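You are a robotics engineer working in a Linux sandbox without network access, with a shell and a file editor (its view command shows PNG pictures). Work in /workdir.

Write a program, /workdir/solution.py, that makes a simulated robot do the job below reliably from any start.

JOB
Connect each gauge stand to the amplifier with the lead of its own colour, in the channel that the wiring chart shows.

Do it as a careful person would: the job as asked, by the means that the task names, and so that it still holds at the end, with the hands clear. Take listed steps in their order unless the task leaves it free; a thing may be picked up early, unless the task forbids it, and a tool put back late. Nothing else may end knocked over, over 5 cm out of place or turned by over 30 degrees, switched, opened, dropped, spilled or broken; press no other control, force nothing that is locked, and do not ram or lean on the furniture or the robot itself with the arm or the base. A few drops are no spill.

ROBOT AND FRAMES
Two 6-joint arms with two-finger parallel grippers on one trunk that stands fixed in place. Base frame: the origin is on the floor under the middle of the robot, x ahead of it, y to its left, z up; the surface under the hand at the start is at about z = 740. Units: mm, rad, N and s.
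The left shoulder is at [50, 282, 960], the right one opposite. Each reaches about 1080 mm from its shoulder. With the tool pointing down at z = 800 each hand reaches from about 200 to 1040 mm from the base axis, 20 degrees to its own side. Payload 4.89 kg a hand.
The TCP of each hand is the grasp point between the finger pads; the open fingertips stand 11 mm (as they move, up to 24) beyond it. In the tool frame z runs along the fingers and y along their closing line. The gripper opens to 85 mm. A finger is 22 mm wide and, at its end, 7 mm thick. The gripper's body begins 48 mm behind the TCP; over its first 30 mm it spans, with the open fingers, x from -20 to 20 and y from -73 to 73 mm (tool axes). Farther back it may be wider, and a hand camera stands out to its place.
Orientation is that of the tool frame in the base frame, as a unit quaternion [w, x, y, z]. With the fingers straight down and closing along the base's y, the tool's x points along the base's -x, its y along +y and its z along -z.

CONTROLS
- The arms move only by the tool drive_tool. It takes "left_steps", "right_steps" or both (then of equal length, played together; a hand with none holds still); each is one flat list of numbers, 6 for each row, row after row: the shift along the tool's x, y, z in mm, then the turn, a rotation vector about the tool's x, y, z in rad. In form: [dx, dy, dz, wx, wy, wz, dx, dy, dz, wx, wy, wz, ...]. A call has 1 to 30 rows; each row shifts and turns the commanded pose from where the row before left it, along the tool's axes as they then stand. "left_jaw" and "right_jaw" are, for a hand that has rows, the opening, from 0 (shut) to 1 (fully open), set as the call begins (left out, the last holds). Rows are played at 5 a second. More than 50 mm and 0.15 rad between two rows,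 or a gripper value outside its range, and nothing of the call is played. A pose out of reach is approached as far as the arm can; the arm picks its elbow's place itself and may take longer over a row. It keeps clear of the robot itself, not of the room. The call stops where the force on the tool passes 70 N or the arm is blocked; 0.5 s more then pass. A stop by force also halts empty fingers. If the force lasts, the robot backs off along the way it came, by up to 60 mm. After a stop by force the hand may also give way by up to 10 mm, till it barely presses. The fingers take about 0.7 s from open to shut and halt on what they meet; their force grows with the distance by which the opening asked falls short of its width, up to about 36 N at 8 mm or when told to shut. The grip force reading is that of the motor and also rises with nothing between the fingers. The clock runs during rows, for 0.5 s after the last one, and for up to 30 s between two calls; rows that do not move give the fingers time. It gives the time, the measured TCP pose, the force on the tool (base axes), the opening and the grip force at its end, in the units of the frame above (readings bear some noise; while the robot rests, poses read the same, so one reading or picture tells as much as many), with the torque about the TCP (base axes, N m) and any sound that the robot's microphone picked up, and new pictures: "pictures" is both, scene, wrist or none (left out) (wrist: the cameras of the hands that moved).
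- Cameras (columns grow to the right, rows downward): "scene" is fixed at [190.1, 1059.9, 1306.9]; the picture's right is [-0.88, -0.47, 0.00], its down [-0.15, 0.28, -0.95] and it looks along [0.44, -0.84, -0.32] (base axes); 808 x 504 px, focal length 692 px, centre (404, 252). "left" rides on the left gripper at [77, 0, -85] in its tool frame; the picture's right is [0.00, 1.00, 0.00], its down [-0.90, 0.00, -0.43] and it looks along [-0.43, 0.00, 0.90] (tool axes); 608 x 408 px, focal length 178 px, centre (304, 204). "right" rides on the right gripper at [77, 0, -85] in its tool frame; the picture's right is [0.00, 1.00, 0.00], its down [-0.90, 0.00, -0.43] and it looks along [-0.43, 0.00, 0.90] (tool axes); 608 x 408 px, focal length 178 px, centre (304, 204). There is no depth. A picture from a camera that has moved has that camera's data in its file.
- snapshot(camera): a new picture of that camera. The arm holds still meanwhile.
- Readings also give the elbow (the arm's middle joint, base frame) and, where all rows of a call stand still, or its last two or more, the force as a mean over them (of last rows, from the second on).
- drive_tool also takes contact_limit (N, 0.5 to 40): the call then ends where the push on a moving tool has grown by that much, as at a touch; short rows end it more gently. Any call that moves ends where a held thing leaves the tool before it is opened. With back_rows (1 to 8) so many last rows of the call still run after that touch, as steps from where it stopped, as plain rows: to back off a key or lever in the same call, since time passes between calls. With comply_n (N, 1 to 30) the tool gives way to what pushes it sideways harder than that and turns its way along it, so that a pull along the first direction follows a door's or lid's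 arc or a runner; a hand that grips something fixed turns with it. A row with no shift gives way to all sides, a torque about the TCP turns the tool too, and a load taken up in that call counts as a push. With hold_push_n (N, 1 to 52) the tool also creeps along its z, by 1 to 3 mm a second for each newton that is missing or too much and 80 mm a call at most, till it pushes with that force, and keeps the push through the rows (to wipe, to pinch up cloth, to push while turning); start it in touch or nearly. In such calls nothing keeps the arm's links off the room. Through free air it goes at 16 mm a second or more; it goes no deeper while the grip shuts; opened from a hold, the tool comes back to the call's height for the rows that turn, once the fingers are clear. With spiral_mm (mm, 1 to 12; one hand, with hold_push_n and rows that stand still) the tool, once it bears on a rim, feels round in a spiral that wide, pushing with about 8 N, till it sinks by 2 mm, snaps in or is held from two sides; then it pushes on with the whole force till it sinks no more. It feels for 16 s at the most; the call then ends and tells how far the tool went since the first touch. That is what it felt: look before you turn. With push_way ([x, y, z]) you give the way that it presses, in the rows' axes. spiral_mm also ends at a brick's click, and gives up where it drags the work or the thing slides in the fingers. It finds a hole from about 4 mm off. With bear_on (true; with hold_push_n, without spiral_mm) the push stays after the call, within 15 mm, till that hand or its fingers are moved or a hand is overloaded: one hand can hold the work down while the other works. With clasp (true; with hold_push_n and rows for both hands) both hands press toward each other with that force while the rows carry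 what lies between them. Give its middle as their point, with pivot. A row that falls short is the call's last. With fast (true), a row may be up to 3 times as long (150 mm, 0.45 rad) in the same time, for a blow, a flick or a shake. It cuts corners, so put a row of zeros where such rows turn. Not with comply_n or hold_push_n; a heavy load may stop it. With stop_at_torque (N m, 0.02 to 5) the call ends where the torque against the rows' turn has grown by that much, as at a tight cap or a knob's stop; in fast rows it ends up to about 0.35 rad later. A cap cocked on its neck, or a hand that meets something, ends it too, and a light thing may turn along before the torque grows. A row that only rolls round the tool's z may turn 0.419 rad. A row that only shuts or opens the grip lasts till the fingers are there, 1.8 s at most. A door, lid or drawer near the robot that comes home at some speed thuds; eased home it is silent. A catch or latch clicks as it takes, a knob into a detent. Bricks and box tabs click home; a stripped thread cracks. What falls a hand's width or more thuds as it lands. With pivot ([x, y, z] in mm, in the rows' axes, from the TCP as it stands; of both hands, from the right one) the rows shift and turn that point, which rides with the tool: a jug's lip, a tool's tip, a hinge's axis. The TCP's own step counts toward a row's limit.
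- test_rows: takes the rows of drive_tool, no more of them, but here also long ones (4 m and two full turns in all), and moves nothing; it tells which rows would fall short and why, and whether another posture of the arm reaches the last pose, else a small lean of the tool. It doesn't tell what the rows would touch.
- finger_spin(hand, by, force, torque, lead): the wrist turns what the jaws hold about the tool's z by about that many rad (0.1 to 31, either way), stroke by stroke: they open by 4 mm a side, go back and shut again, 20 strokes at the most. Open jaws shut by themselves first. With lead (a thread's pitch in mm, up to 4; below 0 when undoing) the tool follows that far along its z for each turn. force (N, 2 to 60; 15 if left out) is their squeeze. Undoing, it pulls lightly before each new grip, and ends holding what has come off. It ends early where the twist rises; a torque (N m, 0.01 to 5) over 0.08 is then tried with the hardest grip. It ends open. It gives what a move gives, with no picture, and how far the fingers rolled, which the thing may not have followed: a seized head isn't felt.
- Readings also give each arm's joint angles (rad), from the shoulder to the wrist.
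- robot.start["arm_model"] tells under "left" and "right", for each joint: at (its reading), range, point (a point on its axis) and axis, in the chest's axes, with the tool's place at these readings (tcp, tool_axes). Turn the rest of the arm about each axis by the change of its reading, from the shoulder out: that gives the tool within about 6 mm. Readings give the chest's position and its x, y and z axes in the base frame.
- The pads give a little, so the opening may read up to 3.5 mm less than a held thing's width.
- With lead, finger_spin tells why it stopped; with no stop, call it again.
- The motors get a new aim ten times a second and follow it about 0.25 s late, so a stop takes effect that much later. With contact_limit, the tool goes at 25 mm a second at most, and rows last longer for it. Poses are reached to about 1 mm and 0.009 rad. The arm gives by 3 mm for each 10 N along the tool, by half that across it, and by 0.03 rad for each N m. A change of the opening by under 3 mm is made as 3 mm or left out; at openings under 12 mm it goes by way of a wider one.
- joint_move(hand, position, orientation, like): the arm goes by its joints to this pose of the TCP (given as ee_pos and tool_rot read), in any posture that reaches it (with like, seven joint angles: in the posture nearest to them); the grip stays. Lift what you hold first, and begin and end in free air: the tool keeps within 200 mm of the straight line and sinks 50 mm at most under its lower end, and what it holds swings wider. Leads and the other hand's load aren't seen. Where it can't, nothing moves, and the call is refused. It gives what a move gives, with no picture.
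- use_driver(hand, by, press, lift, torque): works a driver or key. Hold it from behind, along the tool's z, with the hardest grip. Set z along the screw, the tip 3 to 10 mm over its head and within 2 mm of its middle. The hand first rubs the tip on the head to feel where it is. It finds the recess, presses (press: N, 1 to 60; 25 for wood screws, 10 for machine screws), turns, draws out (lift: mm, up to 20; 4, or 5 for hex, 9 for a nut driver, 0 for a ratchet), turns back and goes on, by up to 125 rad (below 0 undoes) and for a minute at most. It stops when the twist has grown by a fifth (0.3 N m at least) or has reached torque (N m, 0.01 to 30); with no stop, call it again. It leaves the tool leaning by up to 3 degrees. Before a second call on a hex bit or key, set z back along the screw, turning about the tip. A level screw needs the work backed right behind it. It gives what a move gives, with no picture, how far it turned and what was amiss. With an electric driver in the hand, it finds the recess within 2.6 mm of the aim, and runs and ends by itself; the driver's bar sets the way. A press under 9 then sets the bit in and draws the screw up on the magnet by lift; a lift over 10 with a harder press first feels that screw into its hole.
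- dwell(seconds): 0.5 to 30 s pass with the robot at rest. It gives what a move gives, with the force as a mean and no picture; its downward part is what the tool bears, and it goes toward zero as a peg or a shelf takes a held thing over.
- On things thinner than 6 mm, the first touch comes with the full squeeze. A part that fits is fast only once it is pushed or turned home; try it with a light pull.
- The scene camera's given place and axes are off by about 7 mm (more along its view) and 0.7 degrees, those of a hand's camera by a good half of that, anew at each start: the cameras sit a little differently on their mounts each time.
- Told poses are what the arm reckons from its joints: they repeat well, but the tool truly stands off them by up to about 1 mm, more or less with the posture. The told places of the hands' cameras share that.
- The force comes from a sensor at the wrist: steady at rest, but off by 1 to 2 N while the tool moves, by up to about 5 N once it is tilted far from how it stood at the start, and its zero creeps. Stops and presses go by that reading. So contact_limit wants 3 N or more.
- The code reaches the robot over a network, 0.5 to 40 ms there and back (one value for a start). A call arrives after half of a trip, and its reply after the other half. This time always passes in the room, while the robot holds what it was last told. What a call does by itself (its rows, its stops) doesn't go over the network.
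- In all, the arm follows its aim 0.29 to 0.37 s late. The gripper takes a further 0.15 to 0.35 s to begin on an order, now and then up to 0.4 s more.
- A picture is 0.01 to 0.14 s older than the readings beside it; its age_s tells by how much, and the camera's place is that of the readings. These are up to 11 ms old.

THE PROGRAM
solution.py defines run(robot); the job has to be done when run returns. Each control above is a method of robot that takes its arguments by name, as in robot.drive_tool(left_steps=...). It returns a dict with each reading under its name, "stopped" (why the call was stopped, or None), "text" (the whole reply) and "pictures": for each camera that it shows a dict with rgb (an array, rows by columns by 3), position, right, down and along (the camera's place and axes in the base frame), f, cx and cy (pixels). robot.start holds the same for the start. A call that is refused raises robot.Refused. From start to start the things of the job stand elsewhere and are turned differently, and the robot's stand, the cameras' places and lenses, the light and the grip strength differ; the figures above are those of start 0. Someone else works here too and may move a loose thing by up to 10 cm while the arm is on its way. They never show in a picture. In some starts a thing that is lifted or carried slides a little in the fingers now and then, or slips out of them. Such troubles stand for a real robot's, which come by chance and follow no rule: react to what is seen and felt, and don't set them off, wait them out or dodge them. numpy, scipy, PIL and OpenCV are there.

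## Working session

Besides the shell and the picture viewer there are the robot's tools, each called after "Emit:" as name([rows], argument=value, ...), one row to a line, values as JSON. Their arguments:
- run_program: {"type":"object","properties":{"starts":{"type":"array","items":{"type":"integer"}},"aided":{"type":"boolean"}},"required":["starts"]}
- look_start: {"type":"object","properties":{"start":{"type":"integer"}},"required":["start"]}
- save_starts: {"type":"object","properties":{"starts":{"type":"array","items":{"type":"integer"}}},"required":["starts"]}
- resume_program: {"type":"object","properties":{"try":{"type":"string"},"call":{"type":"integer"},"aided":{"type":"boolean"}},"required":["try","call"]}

Start 0 reads:
time: 0.0
left_ee_pos: [560.2, 247.0, 1033.8]
left_tool_rot: [0.0, 0.002, 1.0, 0.0]
left_force: [0.0, 0.0, 0.0]
left_wrist_torque: [0.0, 0.0, 0.0]
left_grip_width: 85.0
left_grasp_force: 0.1
left_joint angles: [0.077, 0.082, 0.0, 1.766, 1.85, 1.571, 0.073]
left_elbow: [94.0, 410.0, 1384.2]
right_ee_pos: [646.6, -264.5, 1024.8]
right_tool_rot: [0.0, 0.0, 1.0, 0.0]
right_force: [0.0, 0.0, 0.0]
right_wrist_torque: [0.0, 0.0, 0.0]
right_grip_width: 85.0
right_grasp_force: 0.0
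right_joint angles: [0.037, 0.271, 0.0, 1.566, 1.836, 1.571, 0.037]
right_elbow: [172.9, -409.0, 1370.0]
chest position: [-0.1, 0.0, 959.8]
chest axes: [[1.0, 0.0, 0.0], [0.0, 1.0, 0.0], [0.0, 0.0, 1.0]]
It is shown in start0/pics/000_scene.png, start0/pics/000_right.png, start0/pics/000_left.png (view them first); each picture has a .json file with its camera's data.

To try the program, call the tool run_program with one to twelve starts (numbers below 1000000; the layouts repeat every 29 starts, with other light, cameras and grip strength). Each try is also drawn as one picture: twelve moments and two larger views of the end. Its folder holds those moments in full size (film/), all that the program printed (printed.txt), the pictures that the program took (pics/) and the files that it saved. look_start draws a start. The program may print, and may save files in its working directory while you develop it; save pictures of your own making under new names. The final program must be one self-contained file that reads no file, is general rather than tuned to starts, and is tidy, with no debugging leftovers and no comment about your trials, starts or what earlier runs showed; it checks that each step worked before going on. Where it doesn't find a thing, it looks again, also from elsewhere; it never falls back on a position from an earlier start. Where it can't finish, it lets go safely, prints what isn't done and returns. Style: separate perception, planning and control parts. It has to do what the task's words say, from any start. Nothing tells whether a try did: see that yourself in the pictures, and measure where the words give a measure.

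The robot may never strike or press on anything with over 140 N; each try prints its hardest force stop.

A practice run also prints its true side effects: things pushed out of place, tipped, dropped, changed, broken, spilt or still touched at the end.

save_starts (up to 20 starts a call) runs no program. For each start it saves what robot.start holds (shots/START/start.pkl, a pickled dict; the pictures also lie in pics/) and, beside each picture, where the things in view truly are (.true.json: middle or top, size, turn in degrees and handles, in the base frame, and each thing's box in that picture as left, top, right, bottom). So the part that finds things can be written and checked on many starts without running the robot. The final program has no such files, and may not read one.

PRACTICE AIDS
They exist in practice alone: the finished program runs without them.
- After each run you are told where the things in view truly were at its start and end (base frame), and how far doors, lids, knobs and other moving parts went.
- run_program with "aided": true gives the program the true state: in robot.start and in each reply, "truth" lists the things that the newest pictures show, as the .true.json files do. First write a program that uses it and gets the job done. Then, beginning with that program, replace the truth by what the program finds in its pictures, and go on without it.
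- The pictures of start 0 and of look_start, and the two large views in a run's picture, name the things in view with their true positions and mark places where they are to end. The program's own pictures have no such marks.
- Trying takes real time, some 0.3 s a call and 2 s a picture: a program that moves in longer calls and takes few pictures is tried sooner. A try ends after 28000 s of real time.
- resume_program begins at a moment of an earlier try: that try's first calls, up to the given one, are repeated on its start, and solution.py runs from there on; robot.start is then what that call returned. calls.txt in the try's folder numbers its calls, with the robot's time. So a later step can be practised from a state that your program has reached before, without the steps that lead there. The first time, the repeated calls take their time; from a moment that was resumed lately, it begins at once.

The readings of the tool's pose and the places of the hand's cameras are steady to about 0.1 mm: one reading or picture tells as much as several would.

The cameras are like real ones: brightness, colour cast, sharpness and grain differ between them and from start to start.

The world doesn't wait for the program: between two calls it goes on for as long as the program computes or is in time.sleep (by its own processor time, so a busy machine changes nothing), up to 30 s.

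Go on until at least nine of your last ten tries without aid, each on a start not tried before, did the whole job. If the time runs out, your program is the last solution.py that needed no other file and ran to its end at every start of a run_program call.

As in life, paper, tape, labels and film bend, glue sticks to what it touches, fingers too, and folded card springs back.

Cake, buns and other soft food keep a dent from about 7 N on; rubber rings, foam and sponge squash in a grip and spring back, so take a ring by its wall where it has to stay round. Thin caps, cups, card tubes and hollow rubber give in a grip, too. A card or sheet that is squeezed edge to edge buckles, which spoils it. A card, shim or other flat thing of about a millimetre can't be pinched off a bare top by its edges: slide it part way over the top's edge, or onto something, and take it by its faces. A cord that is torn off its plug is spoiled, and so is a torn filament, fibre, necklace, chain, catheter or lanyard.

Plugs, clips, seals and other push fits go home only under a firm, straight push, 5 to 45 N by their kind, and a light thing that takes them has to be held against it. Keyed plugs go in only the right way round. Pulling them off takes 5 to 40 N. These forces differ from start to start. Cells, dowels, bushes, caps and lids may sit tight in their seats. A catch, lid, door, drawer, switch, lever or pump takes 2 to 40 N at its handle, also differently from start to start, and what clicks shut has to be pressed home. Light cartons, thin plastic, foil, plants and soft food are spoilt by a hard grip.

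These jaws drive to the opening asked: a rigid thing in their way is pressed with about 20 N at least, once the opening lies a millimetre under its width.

```bash
cd /workdir; ls -laR . | head -50; cat start0/pics/*.json; nproc; free -g; python3 -c "import cv2, scipy, numpy; print(cv2.__version__, scipy.__version__, numpy.__version__)"; python3 --version; pip list 2>/dev/null
```

```text
.:
total 16
drwxr-xr-x  4 agent agent 4096 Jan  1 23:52 .
drwxr-xr-x 22 root  root  4096 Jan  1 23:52 ..
drwxr-xr-x  2 agent agent 4096 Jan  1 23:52 pics
drwxr-xr-x  3 agent agent 4096 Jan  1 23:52 start0

./pics:
total 8
drwxr-xr-x 2 agent agent 4096 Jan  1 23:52 .
drwxr-xr-x 4 agent agent 4096 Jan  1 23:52 ..

./start0:
total 12
drwxr-xr-x 3 agent agent 4096 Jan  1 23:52 .
drwxr-xr-x 4 agent agent 4096 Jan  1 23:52 ..
drwxr-xr-x 2 agent agent 4096 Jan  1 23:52 pics

./start0/pics:
total 1164
drwxr-xr-x 2 agent agent   4096 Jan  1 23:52 .
drwxr-xr-x 3 agent agent   4096 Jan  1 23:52 ..
-rw-r--r-- 1 agent agent    195 Jan  1  1970 000_left.json
-rw-r--r-- 1 agent agent 292077 Jan  1  1970 000_left.png
-rw-r--r-- 1 agent agent    196 Jan  1  1970 000_right.json
-rw-r--r-- 1 agent agent 341761 Jan  1  1970 000_right.png
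-rw-r--r-- 1 agent agent    198 Jan  1  1970 000_scene.json
-rw-r--r-- 1 agent agent 531541 Jan  1  1970 000_scene.png
{"position": [483.1, 248.1, 1118.3], "right": [0.0038, 1.0, -0.0006], "down": [0.9026, -0.0031, 0.4305], "along": [0.4305, -0.0022, -0.9026], "f": 178.2, "cx": 304.0, "cy": 204.0, "age_s": 0.089}{"position": [569.0, -264.4, 1109.0], "right": [0.0008, 1.0, -0.0008], "down": [0.9028, -0.0004, 0.4301], "along": [0.4301, -0.0011, -0.9028], "f": 178.2, "cx": 304.0, "cy": 204.0, "age_s": 0.083}{"position": [190.1, 1059.9, 1306.9], "right": [-0.8838, -0.4678, 0.0], "down": [-0.1497, 0.2828, -0.9474], "along": [0.4432, -0.8374, -0.3199], "f": 692.4, "cx": 404.0, "cy": 252.0, "age_s": 0.107}2
               total        used        free      shared  buff/cache   available
Mem:               3           0           3           0           0           3
Swap:              0           0           0
4.12.0 1.16.1 2.3.5
Python 3.13.15
```

View /workdir/start0/pics/000_scene.png

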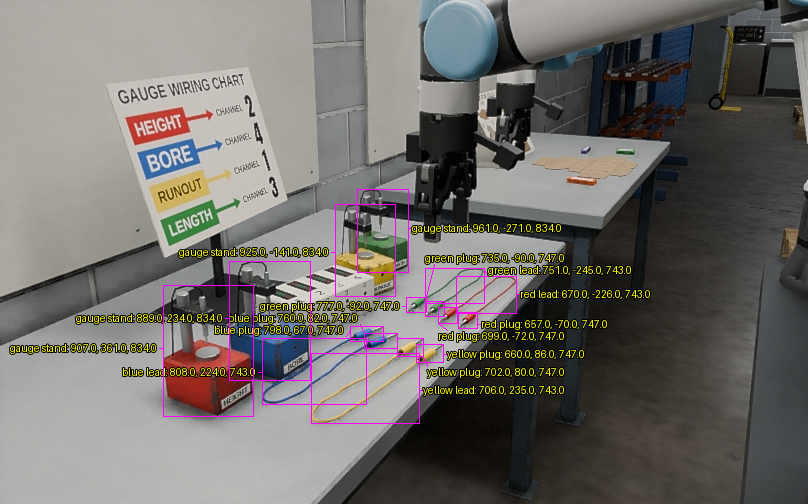

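View /workdir/start0/pics/000_left.png

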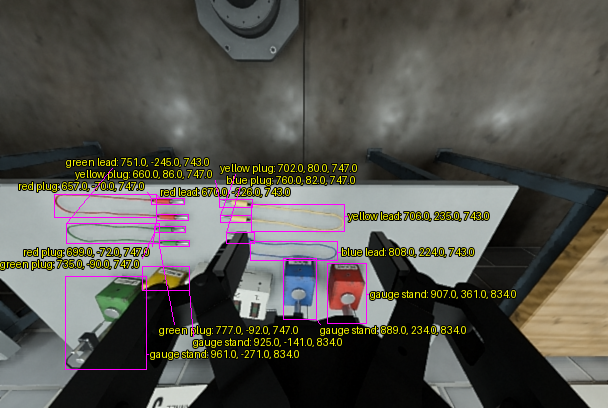

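View /workdir/start0/pics/000_right.png

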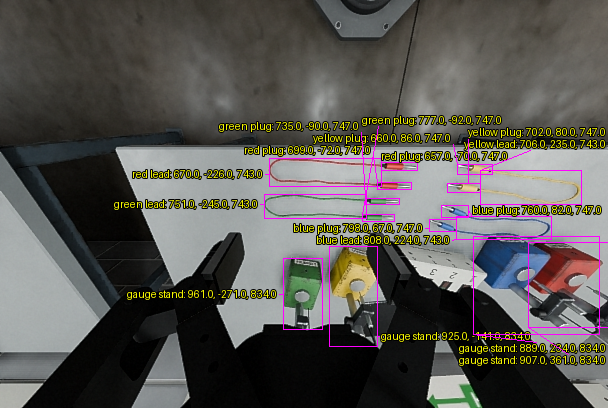

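Emit:
save_starts(starts=[0,1,2,3,4,5,6,7,8,9,10,11,12,13,14,15,16,17,18,19])

```text
shots/0: start.pkl, pics/000_scene.true.json, pics/000_right.true.json, pics/000_left.true.json
shots/1: start.pkl, pics/000_scene.true.json, pics/000_right.true.json, pics/000_left.true.json
shots/2: start.pkl, pics/000_scene.true.json, pics/000_right.true.json, pics/000_left.true.json
shots/3: start.pkl, pics/000_scene.true.json, pics/000_right.true.json, pics/000_left.true.json
shots/4: start.pkl, pics/000_scene.true.json, pics/000_right.true.json, pics/000_left.true.json
shots/5: start.pkl, pics/000_scene.true.json, pics/000_right.true.json, pics/000_left.true.json
shots/6: start.pkl, pics/000_scene.true.json, pics/000_right.true.json, pics/000_left.true.json
shots/7: start.pkl, pics/000_scene.true.json, pics/000_right.true.json, pics/000_left.true.json
shots/8: start.pkl, pics/000_scene.true.json, pics/000_right.true.json, pics/000_left.true.json
shots/9: start.pkl, pics/000_scene.true.json, pics/000_right.true.json, pics/000_left.true.json
shots/10: start.pkl, pics/000_scene.true.json, pics/000_right.true.json, pics/000_left.true.json
shots/11: start.pkl, pics/000_scene.true.json, pics/000_right.true.json, pics/000_left.true.json
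shots/12: start.pkl, pics/000_scene.true.json, pics/000_right.true.json, pics/000_left.true.json
shots/13: start.pkl, pics/000_scene.true.json, pics/000_right.true.json, pics/000_left.true.json
shots/14: start.pkl, pics/000_scene.true.json, pics/000_right.true.json, pics/000_left.true.json
shots/15: start.pkl, pics/000_scene.true.json, pics/000_right.true.json, pics/000_left.true.json
shots/16: start.pkl, pics/000_scene.true.json, pics/000_right.true.json, pics/000_left.true.json
shots/17: start.pkl, pics/000_scene.true.json, pics/000_right.true.json, pics/000_left.true.json
shots/18: start.pkl, pics/000_scene.true.json, pics/000_right.true.json, pics/000_left.true.json
shots/19: start.pkl, pics/000_scene.true.json, pics/000_right.true.json, pics/000_left.true.json
```

Emit:
look_start(start=1)

```text
time: 0.0
left_ee_pos: [644.5, 234.6, 1052.4]
left_tool_rot: [0.0, 0.0, 1.0, 0.0]
left_force: [0.0, 0.0, 0.0]
left_wrist_torque: [0.0, 0.0, 0.0]
left_grip_width: 85.0
left_grasp_force: 0.0
left_joint angles: [0.087, 0.271, 0.0, 1.492, 1.765, 1.571, 0.087]
left_elbow: [172.9, 403.0, 1369.1]
right_ee_pos: [618.0, -291.4, 1054.3]
right_tool_rot: [0.0, 0.0, 1.0, 0.0]
right_force: [0.0, 0.0, 0.0]
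right_wrist_torque: [0.0, 0.0, 0.0]
right_grip_width: 85.0
right_grasp_force: 0.0
right_joint angles: [-0.01, 0.173, 0.0, 1.609, 1.782, 1.571, -0.01]
right_elbow: [133.0, -414.1, 1379.0]
chest position: [0.0, 0.0, 960.1]
chest axes: [[1.0, 0.0, 0.0], [0.0, 1.0, 0.0], [0.0, 0.0, 1.0]]
pictures: runs/002_start1/pics/000_scene.png, runs/002_start1/pics/000_right.png, runs/002_start1/pics/000_left.png
```

```bash
cd /workdir; ls shots/0 shots/0/pics; python3 -c "
import json
for t in json.load(open('shots/0/pics/000_scene.true.json')): print(t)
" ; cat shots/0/pics/000_left.true.json | head -c 3000; python3 -c "
import pickle
s=pickle.load(open('shots/0/start.pkl','rb'))
for k,v in s.items():
    if k=='pictures':
        for c,p in v.items(): print(c,{a:(b if a!='rgb' else (b.shape,b.dtype)) for a,b in p.items()})
    else: print(k,repr(v))
"
```

```text
shots/0:
pics
start.pkl

shots/0/pics:
000_left.json
000_left.png
000_left.true.json
000_right.json
000_right.png
000_right.true.json
000_scene.json
000_scene.png
000_scene.true.json
time_s
things
{"time_s": 0.0, "things": [{"name": "red lead", "centre": [670.0, -226.0, 743.0], "corners": [[655.0, -105.0, 747.0], [653.0, -332.0, 742.0], [681.0, -332.0, 742.0], [697.0, -107.0, 747.0]], "top_z": 747.0, "box": [54, 194, 156, 217]}, {"name": "red plug", "centre": [657.0, -70.0, 747.0], "size": [14.0, 14.0, 74.0], "yaw": 3.0, "tilt": 90, "foot_top_z": [740.0, 754.0], "box": [151, 198, 184, 204]}, {"name": "red plug", "centre": [699.0, -72.0, 747.0], "size": [14.0, 14.0, 74.0], "yaw": 3.0, "tilt": 90, "foot_top_z": [740.0, 754.0], "box": [156, 214, 188, 220]}, {"name": "blue lead", "centre": [808.0, 224.0, 743.0], "corners": [[805.0, 334.0, 742.0], [773.0, 115.0, 747.0], [811.0, 99.0, 747.0], [829.0, 331.0, 742.0]], "top_z": 747.0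, "box": [250, 241, 337, 260]}, {"name": "blue plug", "centre": [760.0, 82.0, 747.0], "size": [14.0, 14.0, 74.0], "yaw": -19.0, "tilt": 90, "foot_top_z": [740.0, 754.0], "box": [226, 232, 254, 243]}, {"name": "blue plug", "centre": [798.0, 67.0, 747.0], "size": [14.0, 14.0, 74.0], "yaw": 157.0, "tilt": 90, "foot_top_z": [739.0, 754.0]}, {"name": "yellow lead", "centre": [706.0, 235.0, 743.0], "corners": [[707.0, 342.0, 742.0], [666.0, 121.0, 747.0], [707.0, 114.0, 747.0], [733.0, 338.0, 742.0]], "top_z": 747.0, "box": [251, 204, 344, 231]}, {"name": "yellow plug", "centre": [660.0, 86.0, 747.0], "size": [14.0, 14.0, 74.0], "yaw": 164.0, "tilt": 90, "foot_top_z": [740.0, 754.0], "box": [219, 199, 252, 207]}, {"name": "yellow plug", "centre": [702.0, 80.0, 747.0], "size": [14.0, 14.0, 74.0], "yaw": -5.0, "tilt": 90, "foot_top_z": [740.0, 754.0], "box": [220, 215, 251, 222]}, {"name": "green lead", "centre": [751.0, -245.0, 743.0], "corners": [[776.0, -127.0, 747.0], [734.0, -125.0, 747.0], [736.0, -352.0, 742.0], [761.0, -349.0, 742.0]], "top_z": 747.0, "box": [66, 223, 159, 243]}, {"name": "green plug", "centre": [735.0, -90.0, 747.0], "size": [14.0, 14.0, 74.0], "yaw": 5.0, "tilt": 90, "foot_top_z": [740.0, 754.0], "box": [154, 226, 185, 232]}, {"name": "green plug", "centre": [777.0, -92.0, 747.0], "size": [14.0, 14.0, 74.0], "yaw": 175.0, "tilt": 90, "foot_top_z": [740.0, 754.0], "box": [159, 240, 189, 246]}, {"name": "gauge stand", "centre": [925.0, -141.0, 834.0], "size": [80.0, 110.0, 189.0], "yaw": -109.0, "tilt": 0, "foot_top_z": [740.0, 929.0], "box": [142, 266, 189, 290]}, {"name": "gauge stand", "centre": [961.0, -271.0, 834.0], "size": [80.0, 110.0, 189.0], "yaw": -101.0, "tilt": 0, "foot_top_z": [740.0, 929.0], "box": [65, 276, 146, 369]}, {"name": "gauge stand",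 "centre": [889.0, 234.0, 834.0], "size": [80.0, 110.0, 189.0], "yaw": -94.0, "tilt": 0, "foot_top_z": [740.0, 929.0], "box": [283, 258, 316, 319]}, {"name": "gauge stand", "centre": [907.0, 361.0, 834.0], "size": [80.0, 110.0, 189.0], "yaw": -93.0, "tilt": 0, "foot_top_z": [740.0, 929.0], "box": [327, 263, 366, 323]}]}stopped None
text 'time: 0.0\nleft_ee_pos: [560.2, 247.0, 1033.8]\nleft_tool_rot: [0.0, 0.002, 1.0, 0.0]\nleft_force: [0.0, 0.0, 0.0]\nleft_wrist_torque: [0.0, 0.0, 0.0]\nleft_grip_width: 85.0\nleft_grasp_force: 0.1\nleft_joint angles: [0.077, 0.082, 0.0, 1.766, 1.85, 1.571, 0.073]\nleft_elbow: [94.0, 410.0, 1384.2]\nright_ee_pos: [646.6, -264.5, 1024.8]\nright_tool_rot: [0.0, 0.0, 1.0, 0.0]\nright_force: [0.0, 0.0, 0.0]\nright_wrist_torque: [0.0, 0.0, 0.0]\nright_grip_width: 85.0\nright_grasp_force: 0.0\nright_joint angles: [0.037, 0.271, 0.0, 1.566, 1.836, 1.571, 0.037]\nright_elbow: [172.9, -409.0, 1370.0]\nchest position: [-0.1, 0.0, 959.8]\nchest axes: [[1.0, 0.0, 0.0], [0.0, 1.0, 0.0], [0.0, 0.0, 1.0]]'
time 0.0
left_ee_pos [560.2, 247.0, 1033.8]
left_tool_rot [0.0, 0.002, 1.0, 0.0]
left_force [0.0, 0.0, 0.0]
left_wrist_torque [0.0, 0.0, 0.0]
left_grip_width 85.0
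left_grasp_force 0.1
left_joint angles [0.077, 0.082, 0.0, 1.766, 1.85, 1.571, 0.073]
left_elbow [94.0, 410.0, 1384.2]
right_ee_pos [646.6, -264.5, 1024.8]
right_tool_rot [0.0, 0.0, 1.0, 0.0]
right_force [0.0, 0.0, 0.0]
right_wrist_torque [0.0, 0.0, 0.0]
right_grip_width 85.0
right_grasp_force 0.0
right_joint angles [0.037, 0.271, 0.0, 1.566, 1.836, 1.571, 0.037]
right_elbow [172.9, -409.0, 1370.0]
chest position [-0.1, 0.0, 959.8]
chest axes [[1.0, 0.0, 0.0], [0.0, 1.0, 0.0], [0.0, 0.0, 1.0]]
scene {'position': array([ 190.1, 1059.9, 1306.9]), 'right': array([-0.8838, -0.4678,  0.    ]), 'down': array([-0.1497,  0.2828, -0.9474]), 'along': array([ 0.4432, -0.8374, -0.3199]), 'f': 692.4, 'cx': 404.0, 'cy': 252.0, 'age_s': 0.107, 'rgb': ((504, 808, 3), dtype('uint8'))}
right {'position': array([ 569. , -264.4, 1109. ]), 'right': array([ 8.e-04,  1.e+00, -8.e-04]), 'down': array([ 9.028e-01, -4.000e-04,  4.301e-01]), 'along': array([ 0.4301, -0.0011, -0.9028]), 'f': 178.2, 'cx': 304.0, 'cy': 204.0, 'age_s': 0.083, 'rgb': ((408, 608, 3), dtype('uint8'))}
left {'position': array([ 483.1,  248.1, 1118.3]), 'right': array([ 3.8e-03,  1.0e+00, -6.0e-04]), 'down': array([ 0.9026, -0.0031,  0.4305]), 'along': array([ 0.4305, -0.0022, -0.9026]), 'f': 178.2, 'cx': 304.0, 'cy': 204.0, 'age_s': 0.089, 'rgb': ((408, 608, 3), dtype('uint8'))}
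arm_model {'left': {'at': [0.07714, 0.08238, 0.0, 1.76662, 1.84935, 1.57115, 0.07383], 'range': [[-2.96706, 2.96706], [-1.65806, 1.95477], [0.0, 0.0], [0.03491, 2.86234], [-1.15192, 4.76475], [-2.96706, 2.96706], [-3.05433, 3.05433]], 'point': [[60.0, 420.0, 0.0], [49.4, 282.4, 0.0], [49.4, 282.4, 0.0], [94.3, 410.3, 423.6], [470.1, 381.3, 315.9], [460.3, 254.7, 315.9], [560.1, 247.0, 216.0]], 'axis': [[0.0, 0.0, -1.0], [0.077, 0.997, 0.0], [0.0, 0.0, 0.0], [0.077, 0.997, 0.0], [-0.077, -0.997, 0.0], [0.997, -0.077, 0.0004], [-0.0005, -0.0004, 1.0]], 'slides': [False, False, False, False, False, False, False], 'tcp': [560.2, 247.0, 73.9], 'tool_axes': [[-1.0, 0.0033, -0.0005], [0.0033, 1.0, 0.0004], [0.0005, 0.0004, -1.0]]}, 'right': {'at': [0.03665, 0.2707, 0.0, 1.56556, 1.83609, 1.5708, 0.037], 'range': [[-2.96706, 2.96706], [-1.65806, 1.95477], [0.0, 0.0], [0.03491, 2.86234], [-1.15192, 4.76475], [-2.96706, 2.96706], [-3.05433, 3.05433]], 'point': [[60.0, -420.0, 0.0], [54.9, -282.1, 0.0], [54.9, -282.1, 0.0], [173.3, -408.8, 409.5], [551.3, -395.0, 306.7], [546.7, -268.1, 306.7], [646.6, -264.4, 206.7]], 'axis': [[0.0, 0.0, 1.0], [-0.0367, 0.9993, 0.0], [0.0, 0.0, 0.0], [-0.0367, 0.9993, 0.0], [0.0367, -0.9993, 0.0], [-0.9993, -0.0367, 0.0], [0.0, 0.0, -1.0]], 'slides': [False, False, False, False, False, False, False], 'tcp': [646.6, -264.4, 64.7], 'tool_axes': [[-1.0, 0.0002, 0.0], [0.0002, 1.0, 0.0], [0.0, 0.0, -1.0]]}}
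```

View /workdir/runs/002_start1/pics/000_scene.png

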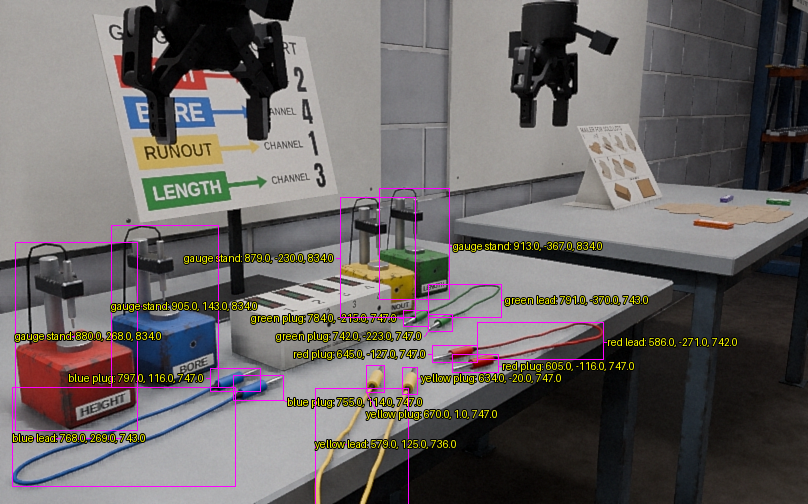

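```bash
cd /workdir; mkdir -p dev; cat > dev/mont.py <<'E'
import cv2,numpy as np,sys
def mont(ims,cols,out=None):
    h=max(i.shape[0] for i in ims); w=max(i.shape[1] for i in ims)
    rows=(len(ims)+cols-1)//cols
    M=np.zeros((rows*h,cols*w,3),np.uint8)
    for k,i in enumerate(ims):
        if i.ndim==2: i=np.dstack([i]*3)
        M[k//cols*h:k//cols*h+i.shape[0],k%cols*w:k%cols*w+i.shape[1]]=i
    if out: cv2.imwrite(out,M)
    return M
E
cd dev; python3 -c "
from mont import *
for a in range(2):
    ims=[]
    for s in range(a*10,a*10+10):
        i=cv2.imread(f'../shots/{s}/pics/000_scene.png'); i=cv2.resize(i,None,fx=.75,fy=.75,interpolation=cv2.INTER_AREA)
        cv2.putText(i,str(s),(5,25),0,1,(0,0,255),2); ims.append(i)
    mont(ims,3,f'm{a}.png')
"
```

```text
(no output)
```

View /workdir/dev/m0.png

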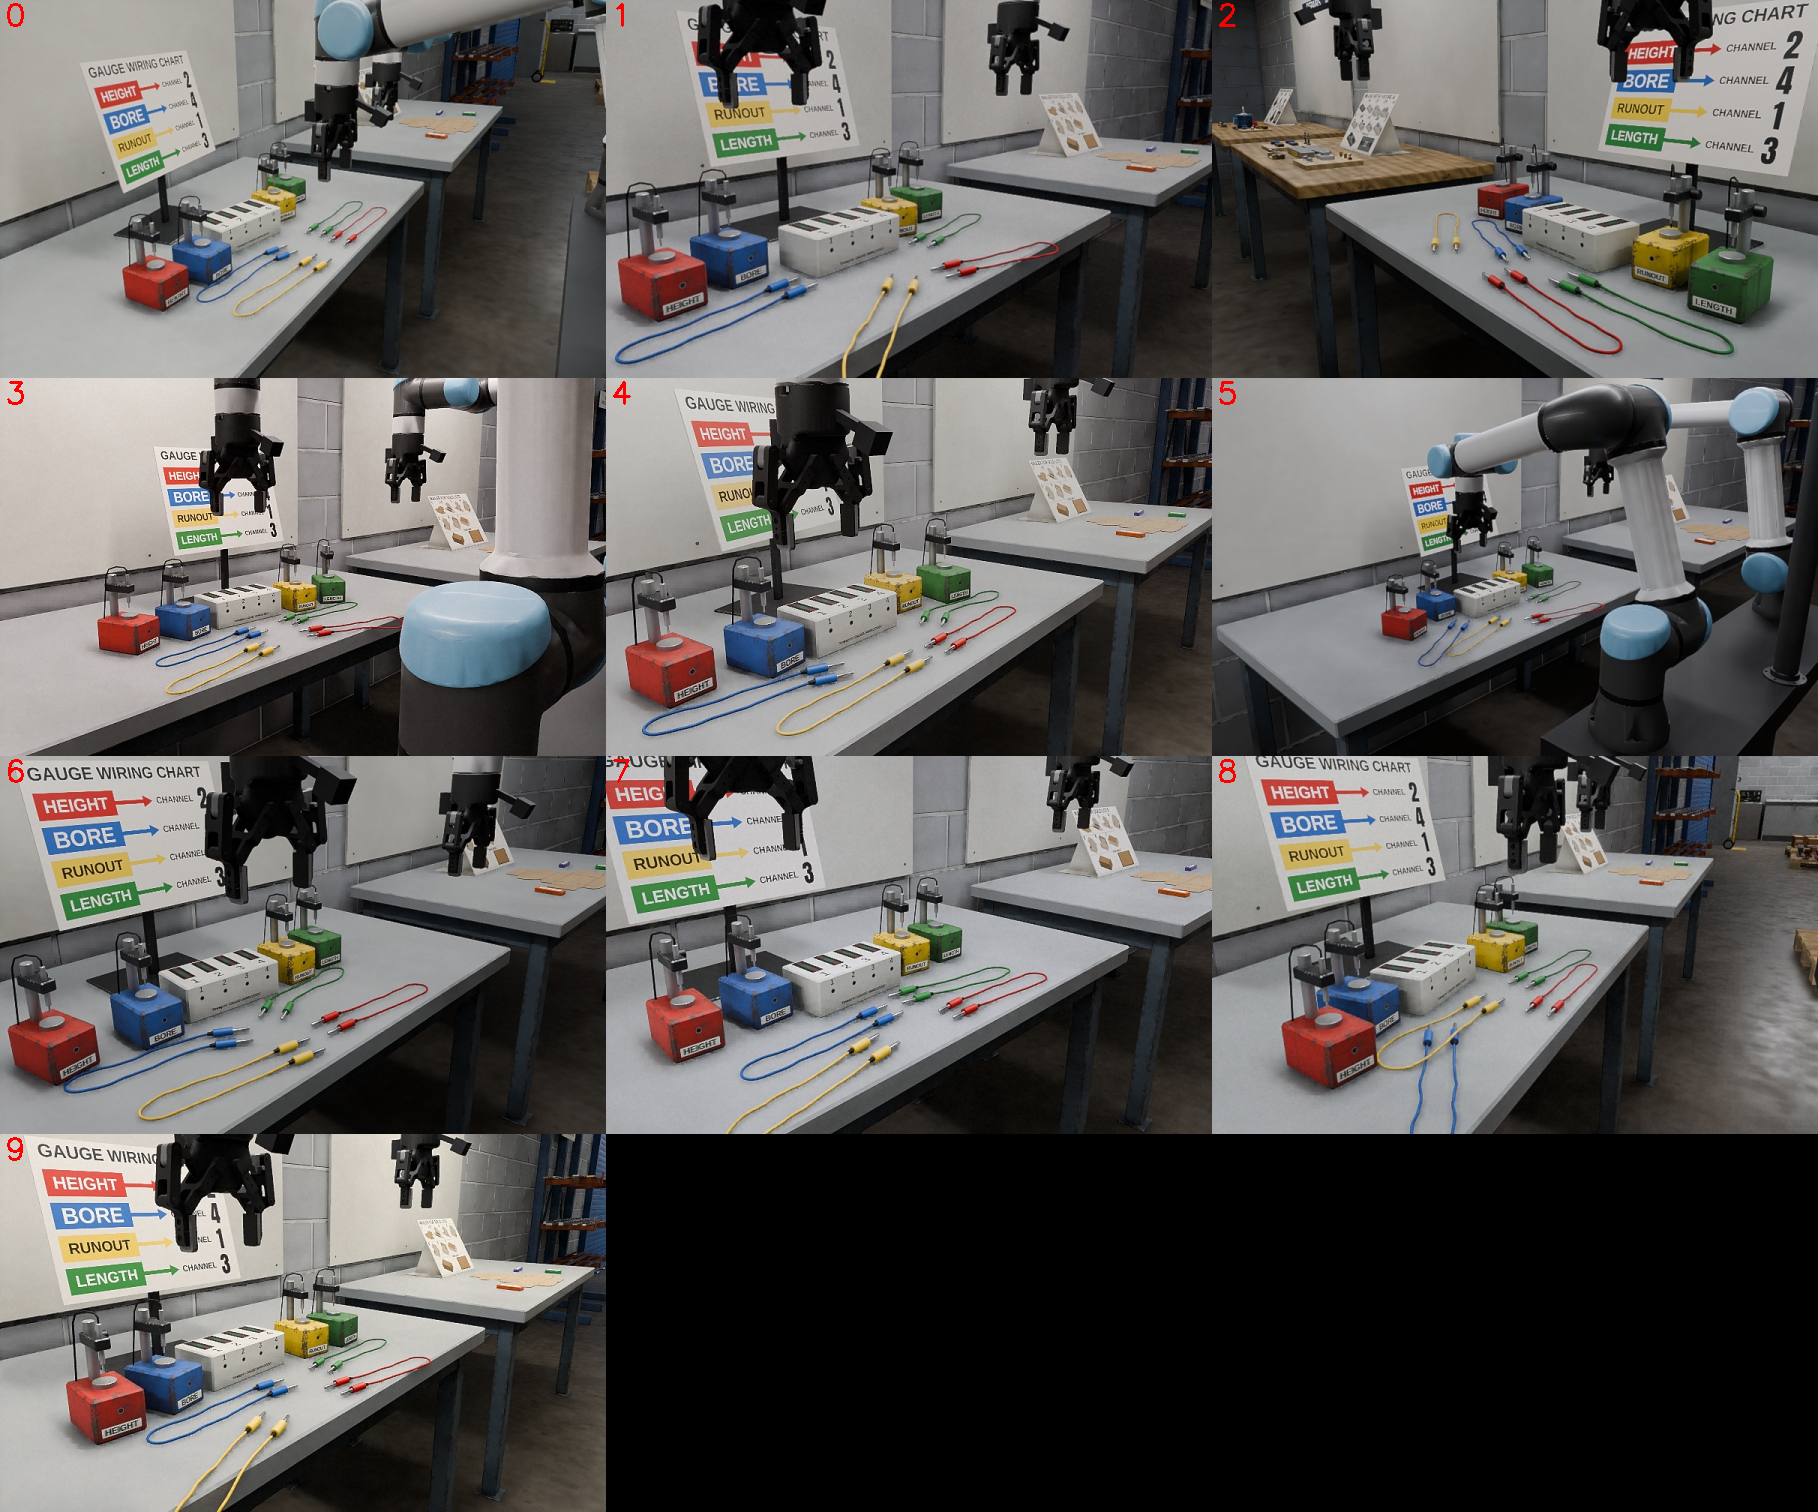

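View /workdir/dev/m1.png

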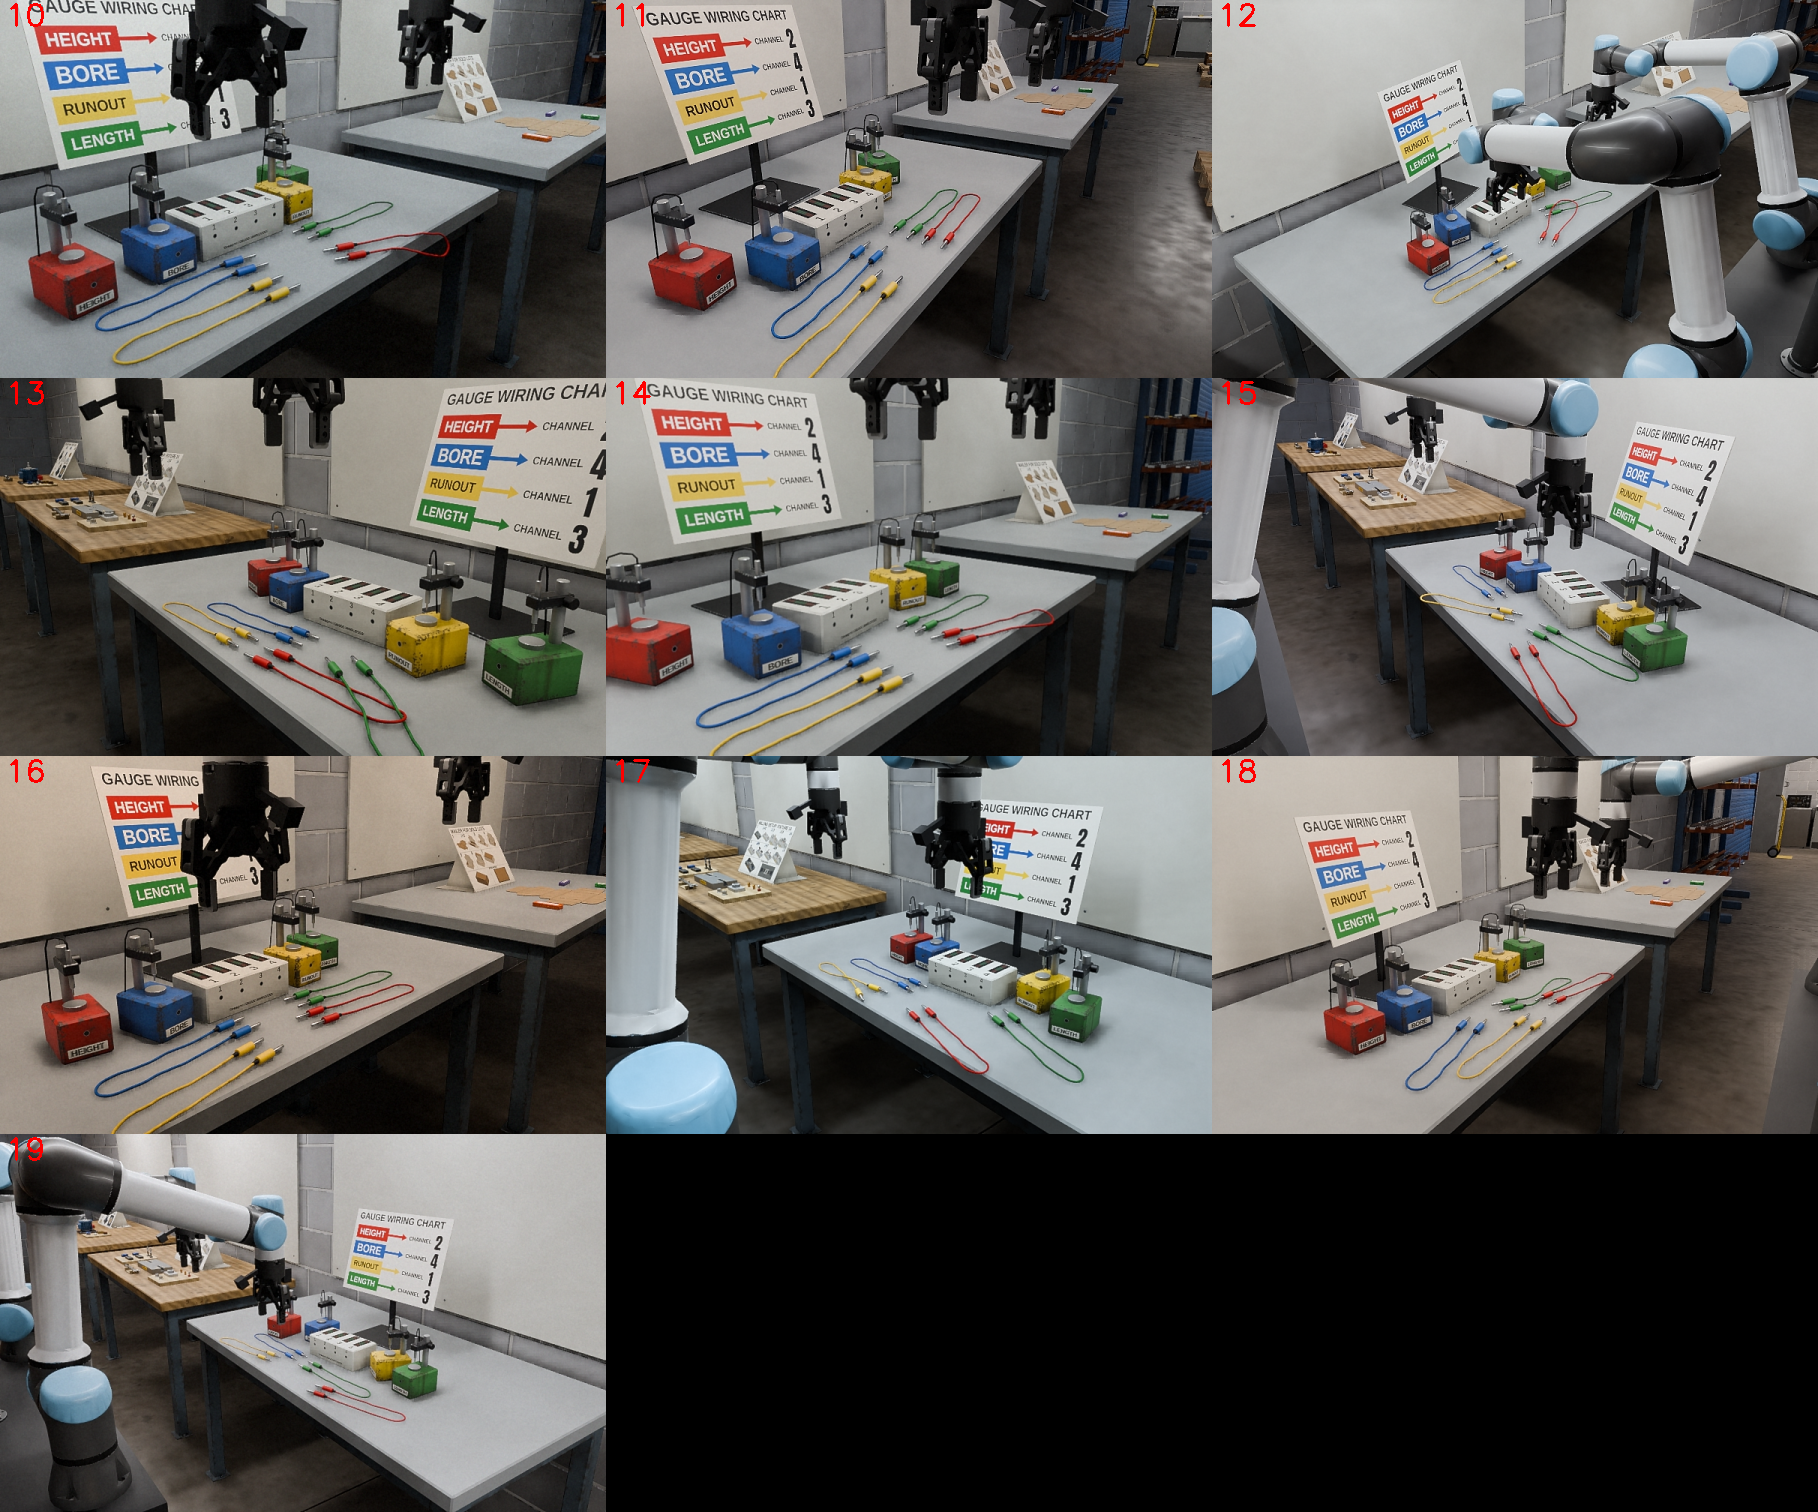

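Emit:
save_starts(starts=[20,21,22,23,24,25,26,27,28,29,30,31,58,59,60])

```text
shots/20: start.pkl, pics/000_scene.true.json, pics/000_right.true.json, pics/000_left.true.json
shots/21: start.pkl, pics/000_scene.true.json, pics/000_right.true.json, pics/000_left.true.json
shots/22: start.pkl, pics/000_scene.true.json, pics/000_right.true.json, pics/000_left.true.json
shots/23: start.pkl, pics/000_scene.true.json, pics/000_right.true.json, pics/000_left.true.json
shots/24: start.pkl, pics/000_scene.true.json, pics/000_right.true.json, pics/000_left.true.json
shots/25: start.pkl, pics/000_scene.true.json, pics/000_right.true.json, pics/000_left.true.json
shots/26: start.pkl, pics/000_scene.true.json, pics/000_right.true.json, pics/000_left.true.json
shots/27: start.pkl, pics/000_scene.true.json, pics/000_right.true.json, pics/000_left.true.json
shots/28: start.pkl, pics/000_scene.true.json, pics/000_right.true.json, pics/000_left.true.json
shots/29: start.pkl, pics/000_scene.true.json, pics/000_right.true.json, pics/000_left.true.json
shots/30: start.pkl, pics/000_scene.true.json, pics/000_right.true.json, pics/000_left.true.json
shots/31: start.pkl, pics/000_scene.true.json, pics/000_right.true.json, pics/000_left.true.json
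shots/58: start.pkl, pics/000_scene.true.json, pics/000_right.true.json, pics/000_left.true.json
shots/59: start.pkl, pics/000_scene.true.json, pics/000_right.true.json, pics/000_left.true.json
shots/60: start.pkl, pics/000_scene.true.json, pics/000_right.true.json, pics/000_left.true.json
```

```bash
cd /workdir/dev; cat > truth.py <<'E'
import json,glob,pickle,numpy as np
def things(s):
    out=[]
    for c in ('scene','left','right'):
        for t in json.load(open(f'/workdir/shots/{s}/pics/000_{c}.true.json'))['things']:
            if not any(o['name']==t['name'] and o['centre']==t['centre'] for o in out): out.append(t)
    return out
def start(s): return pickle.load(open(f'/workdir/shots/{s}/start.pkl','rb'))
E
python3 -c "
from truth import *
for s in list(range(20)):
    T=things(s)
    print(s,'stands',sorted([(int(t['centre'][1]),int(t['centre'][0]),int(t['yaw'])) for t in T if t['name']=='gauge stand'],reverse=True), set(t['foot_top_z'][0] for t in T if t['name']=='gauge stand'))
    print('    ',[(t['name'][0],int(t['centre'][0]),int(t['centre'][1]),int(t['centre'][2]),int(t['yaw'])) for t in T if 'plug' in t['name']], set(t['name'] for t in T if 'plug' not in t['name'] and 'lead' not in t['name']))
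"
```

```text
0 stands [(361, 907, -93), (234, 889, -94), (-141, 925, -109), (-271, 961, -101)] {740.0}
     [('r', 657, -70, 747, 3), ('r', 699, -72, 747, 3), ('b', 760, 82, 747, -19), ('b', 798, 67, 747, 157), ('y', 660, 86, 747, 164), ('y', 702, 80, 747, -5), ('g', 735, -90, 747, 5), ('g', 777, -92, 747, 175)] {'gauge stand'}
1 stands [(268, 880, -88), (143, 905, -85), (-230, 879, -104), (-367, 913, -99)] {740.0}
     [('r', 605, -116, 747, -15), ('r', 645, -127, 747, -15), ('b', 755, 114, 747, 9), ('b', 797, 116, 747, -179), ('y', 634, -20, 747, -148), ('y', 670, 1, 747, -149), ('g', 742, -223, 747, 17), ('g', 784, -215, 747, -172)] {'gauge stand'}
2 stands [(-281, 879, -82), (-406, 855, -79)] {740.0}
     [('r', 624, -135, 747, 1), ('r', 666, -139, 747, 1), ('b', 706, -40, 747, -13), ('b', 745, -53, 747, 159), ('y', 633, 86, 747, 144), ('y', 670, 66, 747, -25), ('g', 702, -220, 747, 9), ('g', 744, -219, 747, 180)] {'gauge stand', 'gauge amplifier'}
3 stands [(-227, 898, -99), (-364, 887, -124)] {740.0}
     [('r', 663, -74, 747, -19), ('r', 703, -87, 747, -19), ('b', 774, 30, 747, 10), ('b', 815, 33, 747, -178), ('y', 667, 90, 747, -178), ('y', 708, 97, 747, 13), ('g', 774, -121, 747, 12), ('g', 816, -114, 747, -172)] {'gauge stand'}
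4 stands [(264, 980, -88), (121, 945, -83), (-375, 928, -102)] {740.0}
     [('r', 727, -125, 747, 8), ('r', 769, -124, 747, 8), ('b', 809, 101, 747, -21), ('b', 847, 84, 747, 156), ('y', 733, -23, 747, 173), ('y', 775, -23, 747, 4), ('g', 822, -228, 747, 31), ('g', 860, -210, 747, -157)] {'gauge stand'}
5 stands [(377, 851, -71), (219, 904, -91), (-256, 883, -105)] {740.0}
     [('r', 610, 34, 747, -14), ('r', 651, 23, 747, -14), ('b', 755, 223, 747, 35), ('b', 791, 244, 747, -152), ('y', 684, 117, 747, -173), ('y', 725, 127, 747, 18), ('g', 734, -114, 747, 11), ('g', 776, -111, 747, -179)] {'gauge stand', 'gauge amplifier'}
6 stands [(-285, 925, -93)] {740.0}
     [('r', 671, -165, 747, -1), ('r', 713, -169, 747, 0), ('b', 775, 2, 747, -30), ('b', 810, -20, 747, 146), ('y', 654, -51, 747, 162), ('y', 695, -60, 747, -7), ('g', 791, -146, 747, 33), ('g', 828, -126, 747, -153)] {'gauge stand'}
7 stands [(198, 917, -93), (-289, 925, -98), (-402, 926, -92)] {740.0}
     [('r', 665, -198, 747, 175), ('r', 702, -201, 747, 25), ('b', 744, -80, 747, 6), ('b', 786, -80, 747, 178), ('y', 665, 1, 747, -179), ('y', 707, 6, 747, 12), ('g', 767, -178, 747, -4), ('g', 808, -181, 747, 160)] {'gauge stand'}
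8 stands [(196, 822, -100), (77, 877, -87), (-296, 816, -99), (-409, 832, -99)] {740.0}
     [('r', 601, -120, 747, 5), ('r', 643, -120, 747, 6), ('b', 711, 44, 747, 39), ('b', 747, 66, 747, -150), ('y', 707, -81, 747, 170), ('y', 749, -86, 747, 161), ('g', 684, -220, 747, -3), ('g', 725, -227, 747, 168)] {'gauge stand'}
9 stands [(351, 877, -97), (238, 885, -78), (-146, 889, -98), (-260, 881, -86)] {740.0}
     [('r', 650, -10, 747, -7), ('r', 692, -16, 747, -3), ('b', 750, 79, 747, -7), ('b', 791, 72, 747, 170), ('y', 657, 189, 747, -159), ('y', 696, 203, 747, -160), ('g', 749, -88, 747, 14), ('g', 791, -80, 747, -170)] {'gauge stand'}
10 stands [(210, 835, -86), (61, 830, -91), (-275, 852, -93)] {740.0}
     [('r', 604, -193, 747, -23), ('r', 643, -209, 747, -23), ('b', 703, -34, 747, -9), ('b', 743, -42, 747, 168), ('y', 607, -13, 747, 168), ('y', 649, -18, 747, -1), ('g', 713, -235, 747, 3), ('g', 755, -238, 747, 174)] {'gauge stand'}
11 stands [] set()
     [('r', 657, -113, 747, 11), ('r', 698, -108, 747, 12), ('b', 749, 8, 747, 9), ('b', 790, 11, 747, -179), ('y', 668, 88, 747, 175), ('y', 711, 89, 747, 6), ('g', 735, -114, 747, 8), ('g', 777, -113, 747, 179)] set()
12 stands [(266, 879, -92), (123, 933, -104), (-247, 932, -98), (-378, 910, -100)] {740.0}
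     [('r', 665, -75, 747, 25), ('r', 704, -59, 747, 26), ('b', 760, 85, 747, -2), ('b', 801, 81, 747, 173), ('y', 681, 107, 747, 166), ('y', 722, 102, 747, -3), ('g', 769, -200, 747, -14), ('g', 809, -213, 747, 159)] {'gauge stand'}
13 stands [(300, 850, -102), (182, 838, -89), (-175, 838, -97)] {740.0}
     [('r', 611, -22, 747, -171), ('r', 652, -20, 747, -170), ('b', 699, 22, 747, 14), ('b', 740, 28, 747, -174), ('y', 607, 81, 747, 178), ('y', 649, 85, 747, 9), ('g', 695, -111, 747, -39), ('g', 735, -133, 747, 164)] {'gauge stand'}
14 stands [(135, 827, -99), (-250, 852, -107)] {740.0}
     [('r', 610, -120, 747, -18), ('r', 650, -133, 747, -18), ('b', 699, 39, 747, 2), ('b', 741, 36, 747, 174), ('y', 606, 75, 747, 166), ('y', 648, 70, 747, -3), ('g', 701, -142, 747, 6), ('g', 743, -142, 747, 177)] {'gauge stand'}
15 stands [(252, 819, -74), (-250, 883, -98), (-367, 865, -97)] {740.0}
     [('r', 613, -205, 747, -12), ('r', 654, -215, 747, -11), ('b', 701, 103, 747, 5), ('b', 743, 103, 747, 177), ('y', 667, -43, 747, -149), ('y', 703, -20, 747, -149), ('g', 700, -159, 747, 19), ('g', 741, -150, 747, -170)] {'gauge stand', 'gauge amplifier'}
16 stands [(349, 964, -99), (224, 929, -79)] {740.0}
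     [('r', 725, 1, 747, -1), ('r', 767, -3, 747, 0), ('b', 799, 130, 747, 10), ('b', 841, 133, 747, -178), ('y', 705, 162, 747, -179), ('y', 747, 168, 747, 12), ('g', 804, -46, 747, 2), ('g', 846, -49, 747, 173)] {'gauge stand', 'gauge amplifier'}
17 stands [(236, 919, -91), (134, 930, -89), (-342, 906, -76)] {740.0}
     [('r', 668, -67, 747, -13), ('r', 708, -78, 747, -13), ('b', 754, 66, 747, -1), ('b', 795, 65, 747, 180), ('y', 637, 107, 747, -21), ('y', 692, 105, 747, 9), ('g', 798, -208, 747, -11), ('g', 838, -221, 747, 160)] {'gauge stand'}
18 stands [(-237, 899, -91), (-376, 890, -113)] {740.0}
     [('r', 664, -148, 747, -12), ('r', 705, -158, 747, -2), ('b', 750, 71, 747, 17), ('b', 790, 79, 747, -171), ('y', 644, -6, 747, 173), ('y', 687, -6, 747, 4), ('g', 738, -52, 747, -24), ('g', 774, -74, 747, 146)] {'gauge stand'}
19 stands [] set()
     [('r', 711, -270, 747, 24), ('r', 751, -257, 747, 24), ('b', 802, 6, 747, 5), ('b', 844, 5, 747, 178), ('y', 721, 46, 747, -177), ('y', 763, 53, 747, 14), ('g', 787, -101, 747, 10), ('g', 829, -99, 747, -179)] set()
```

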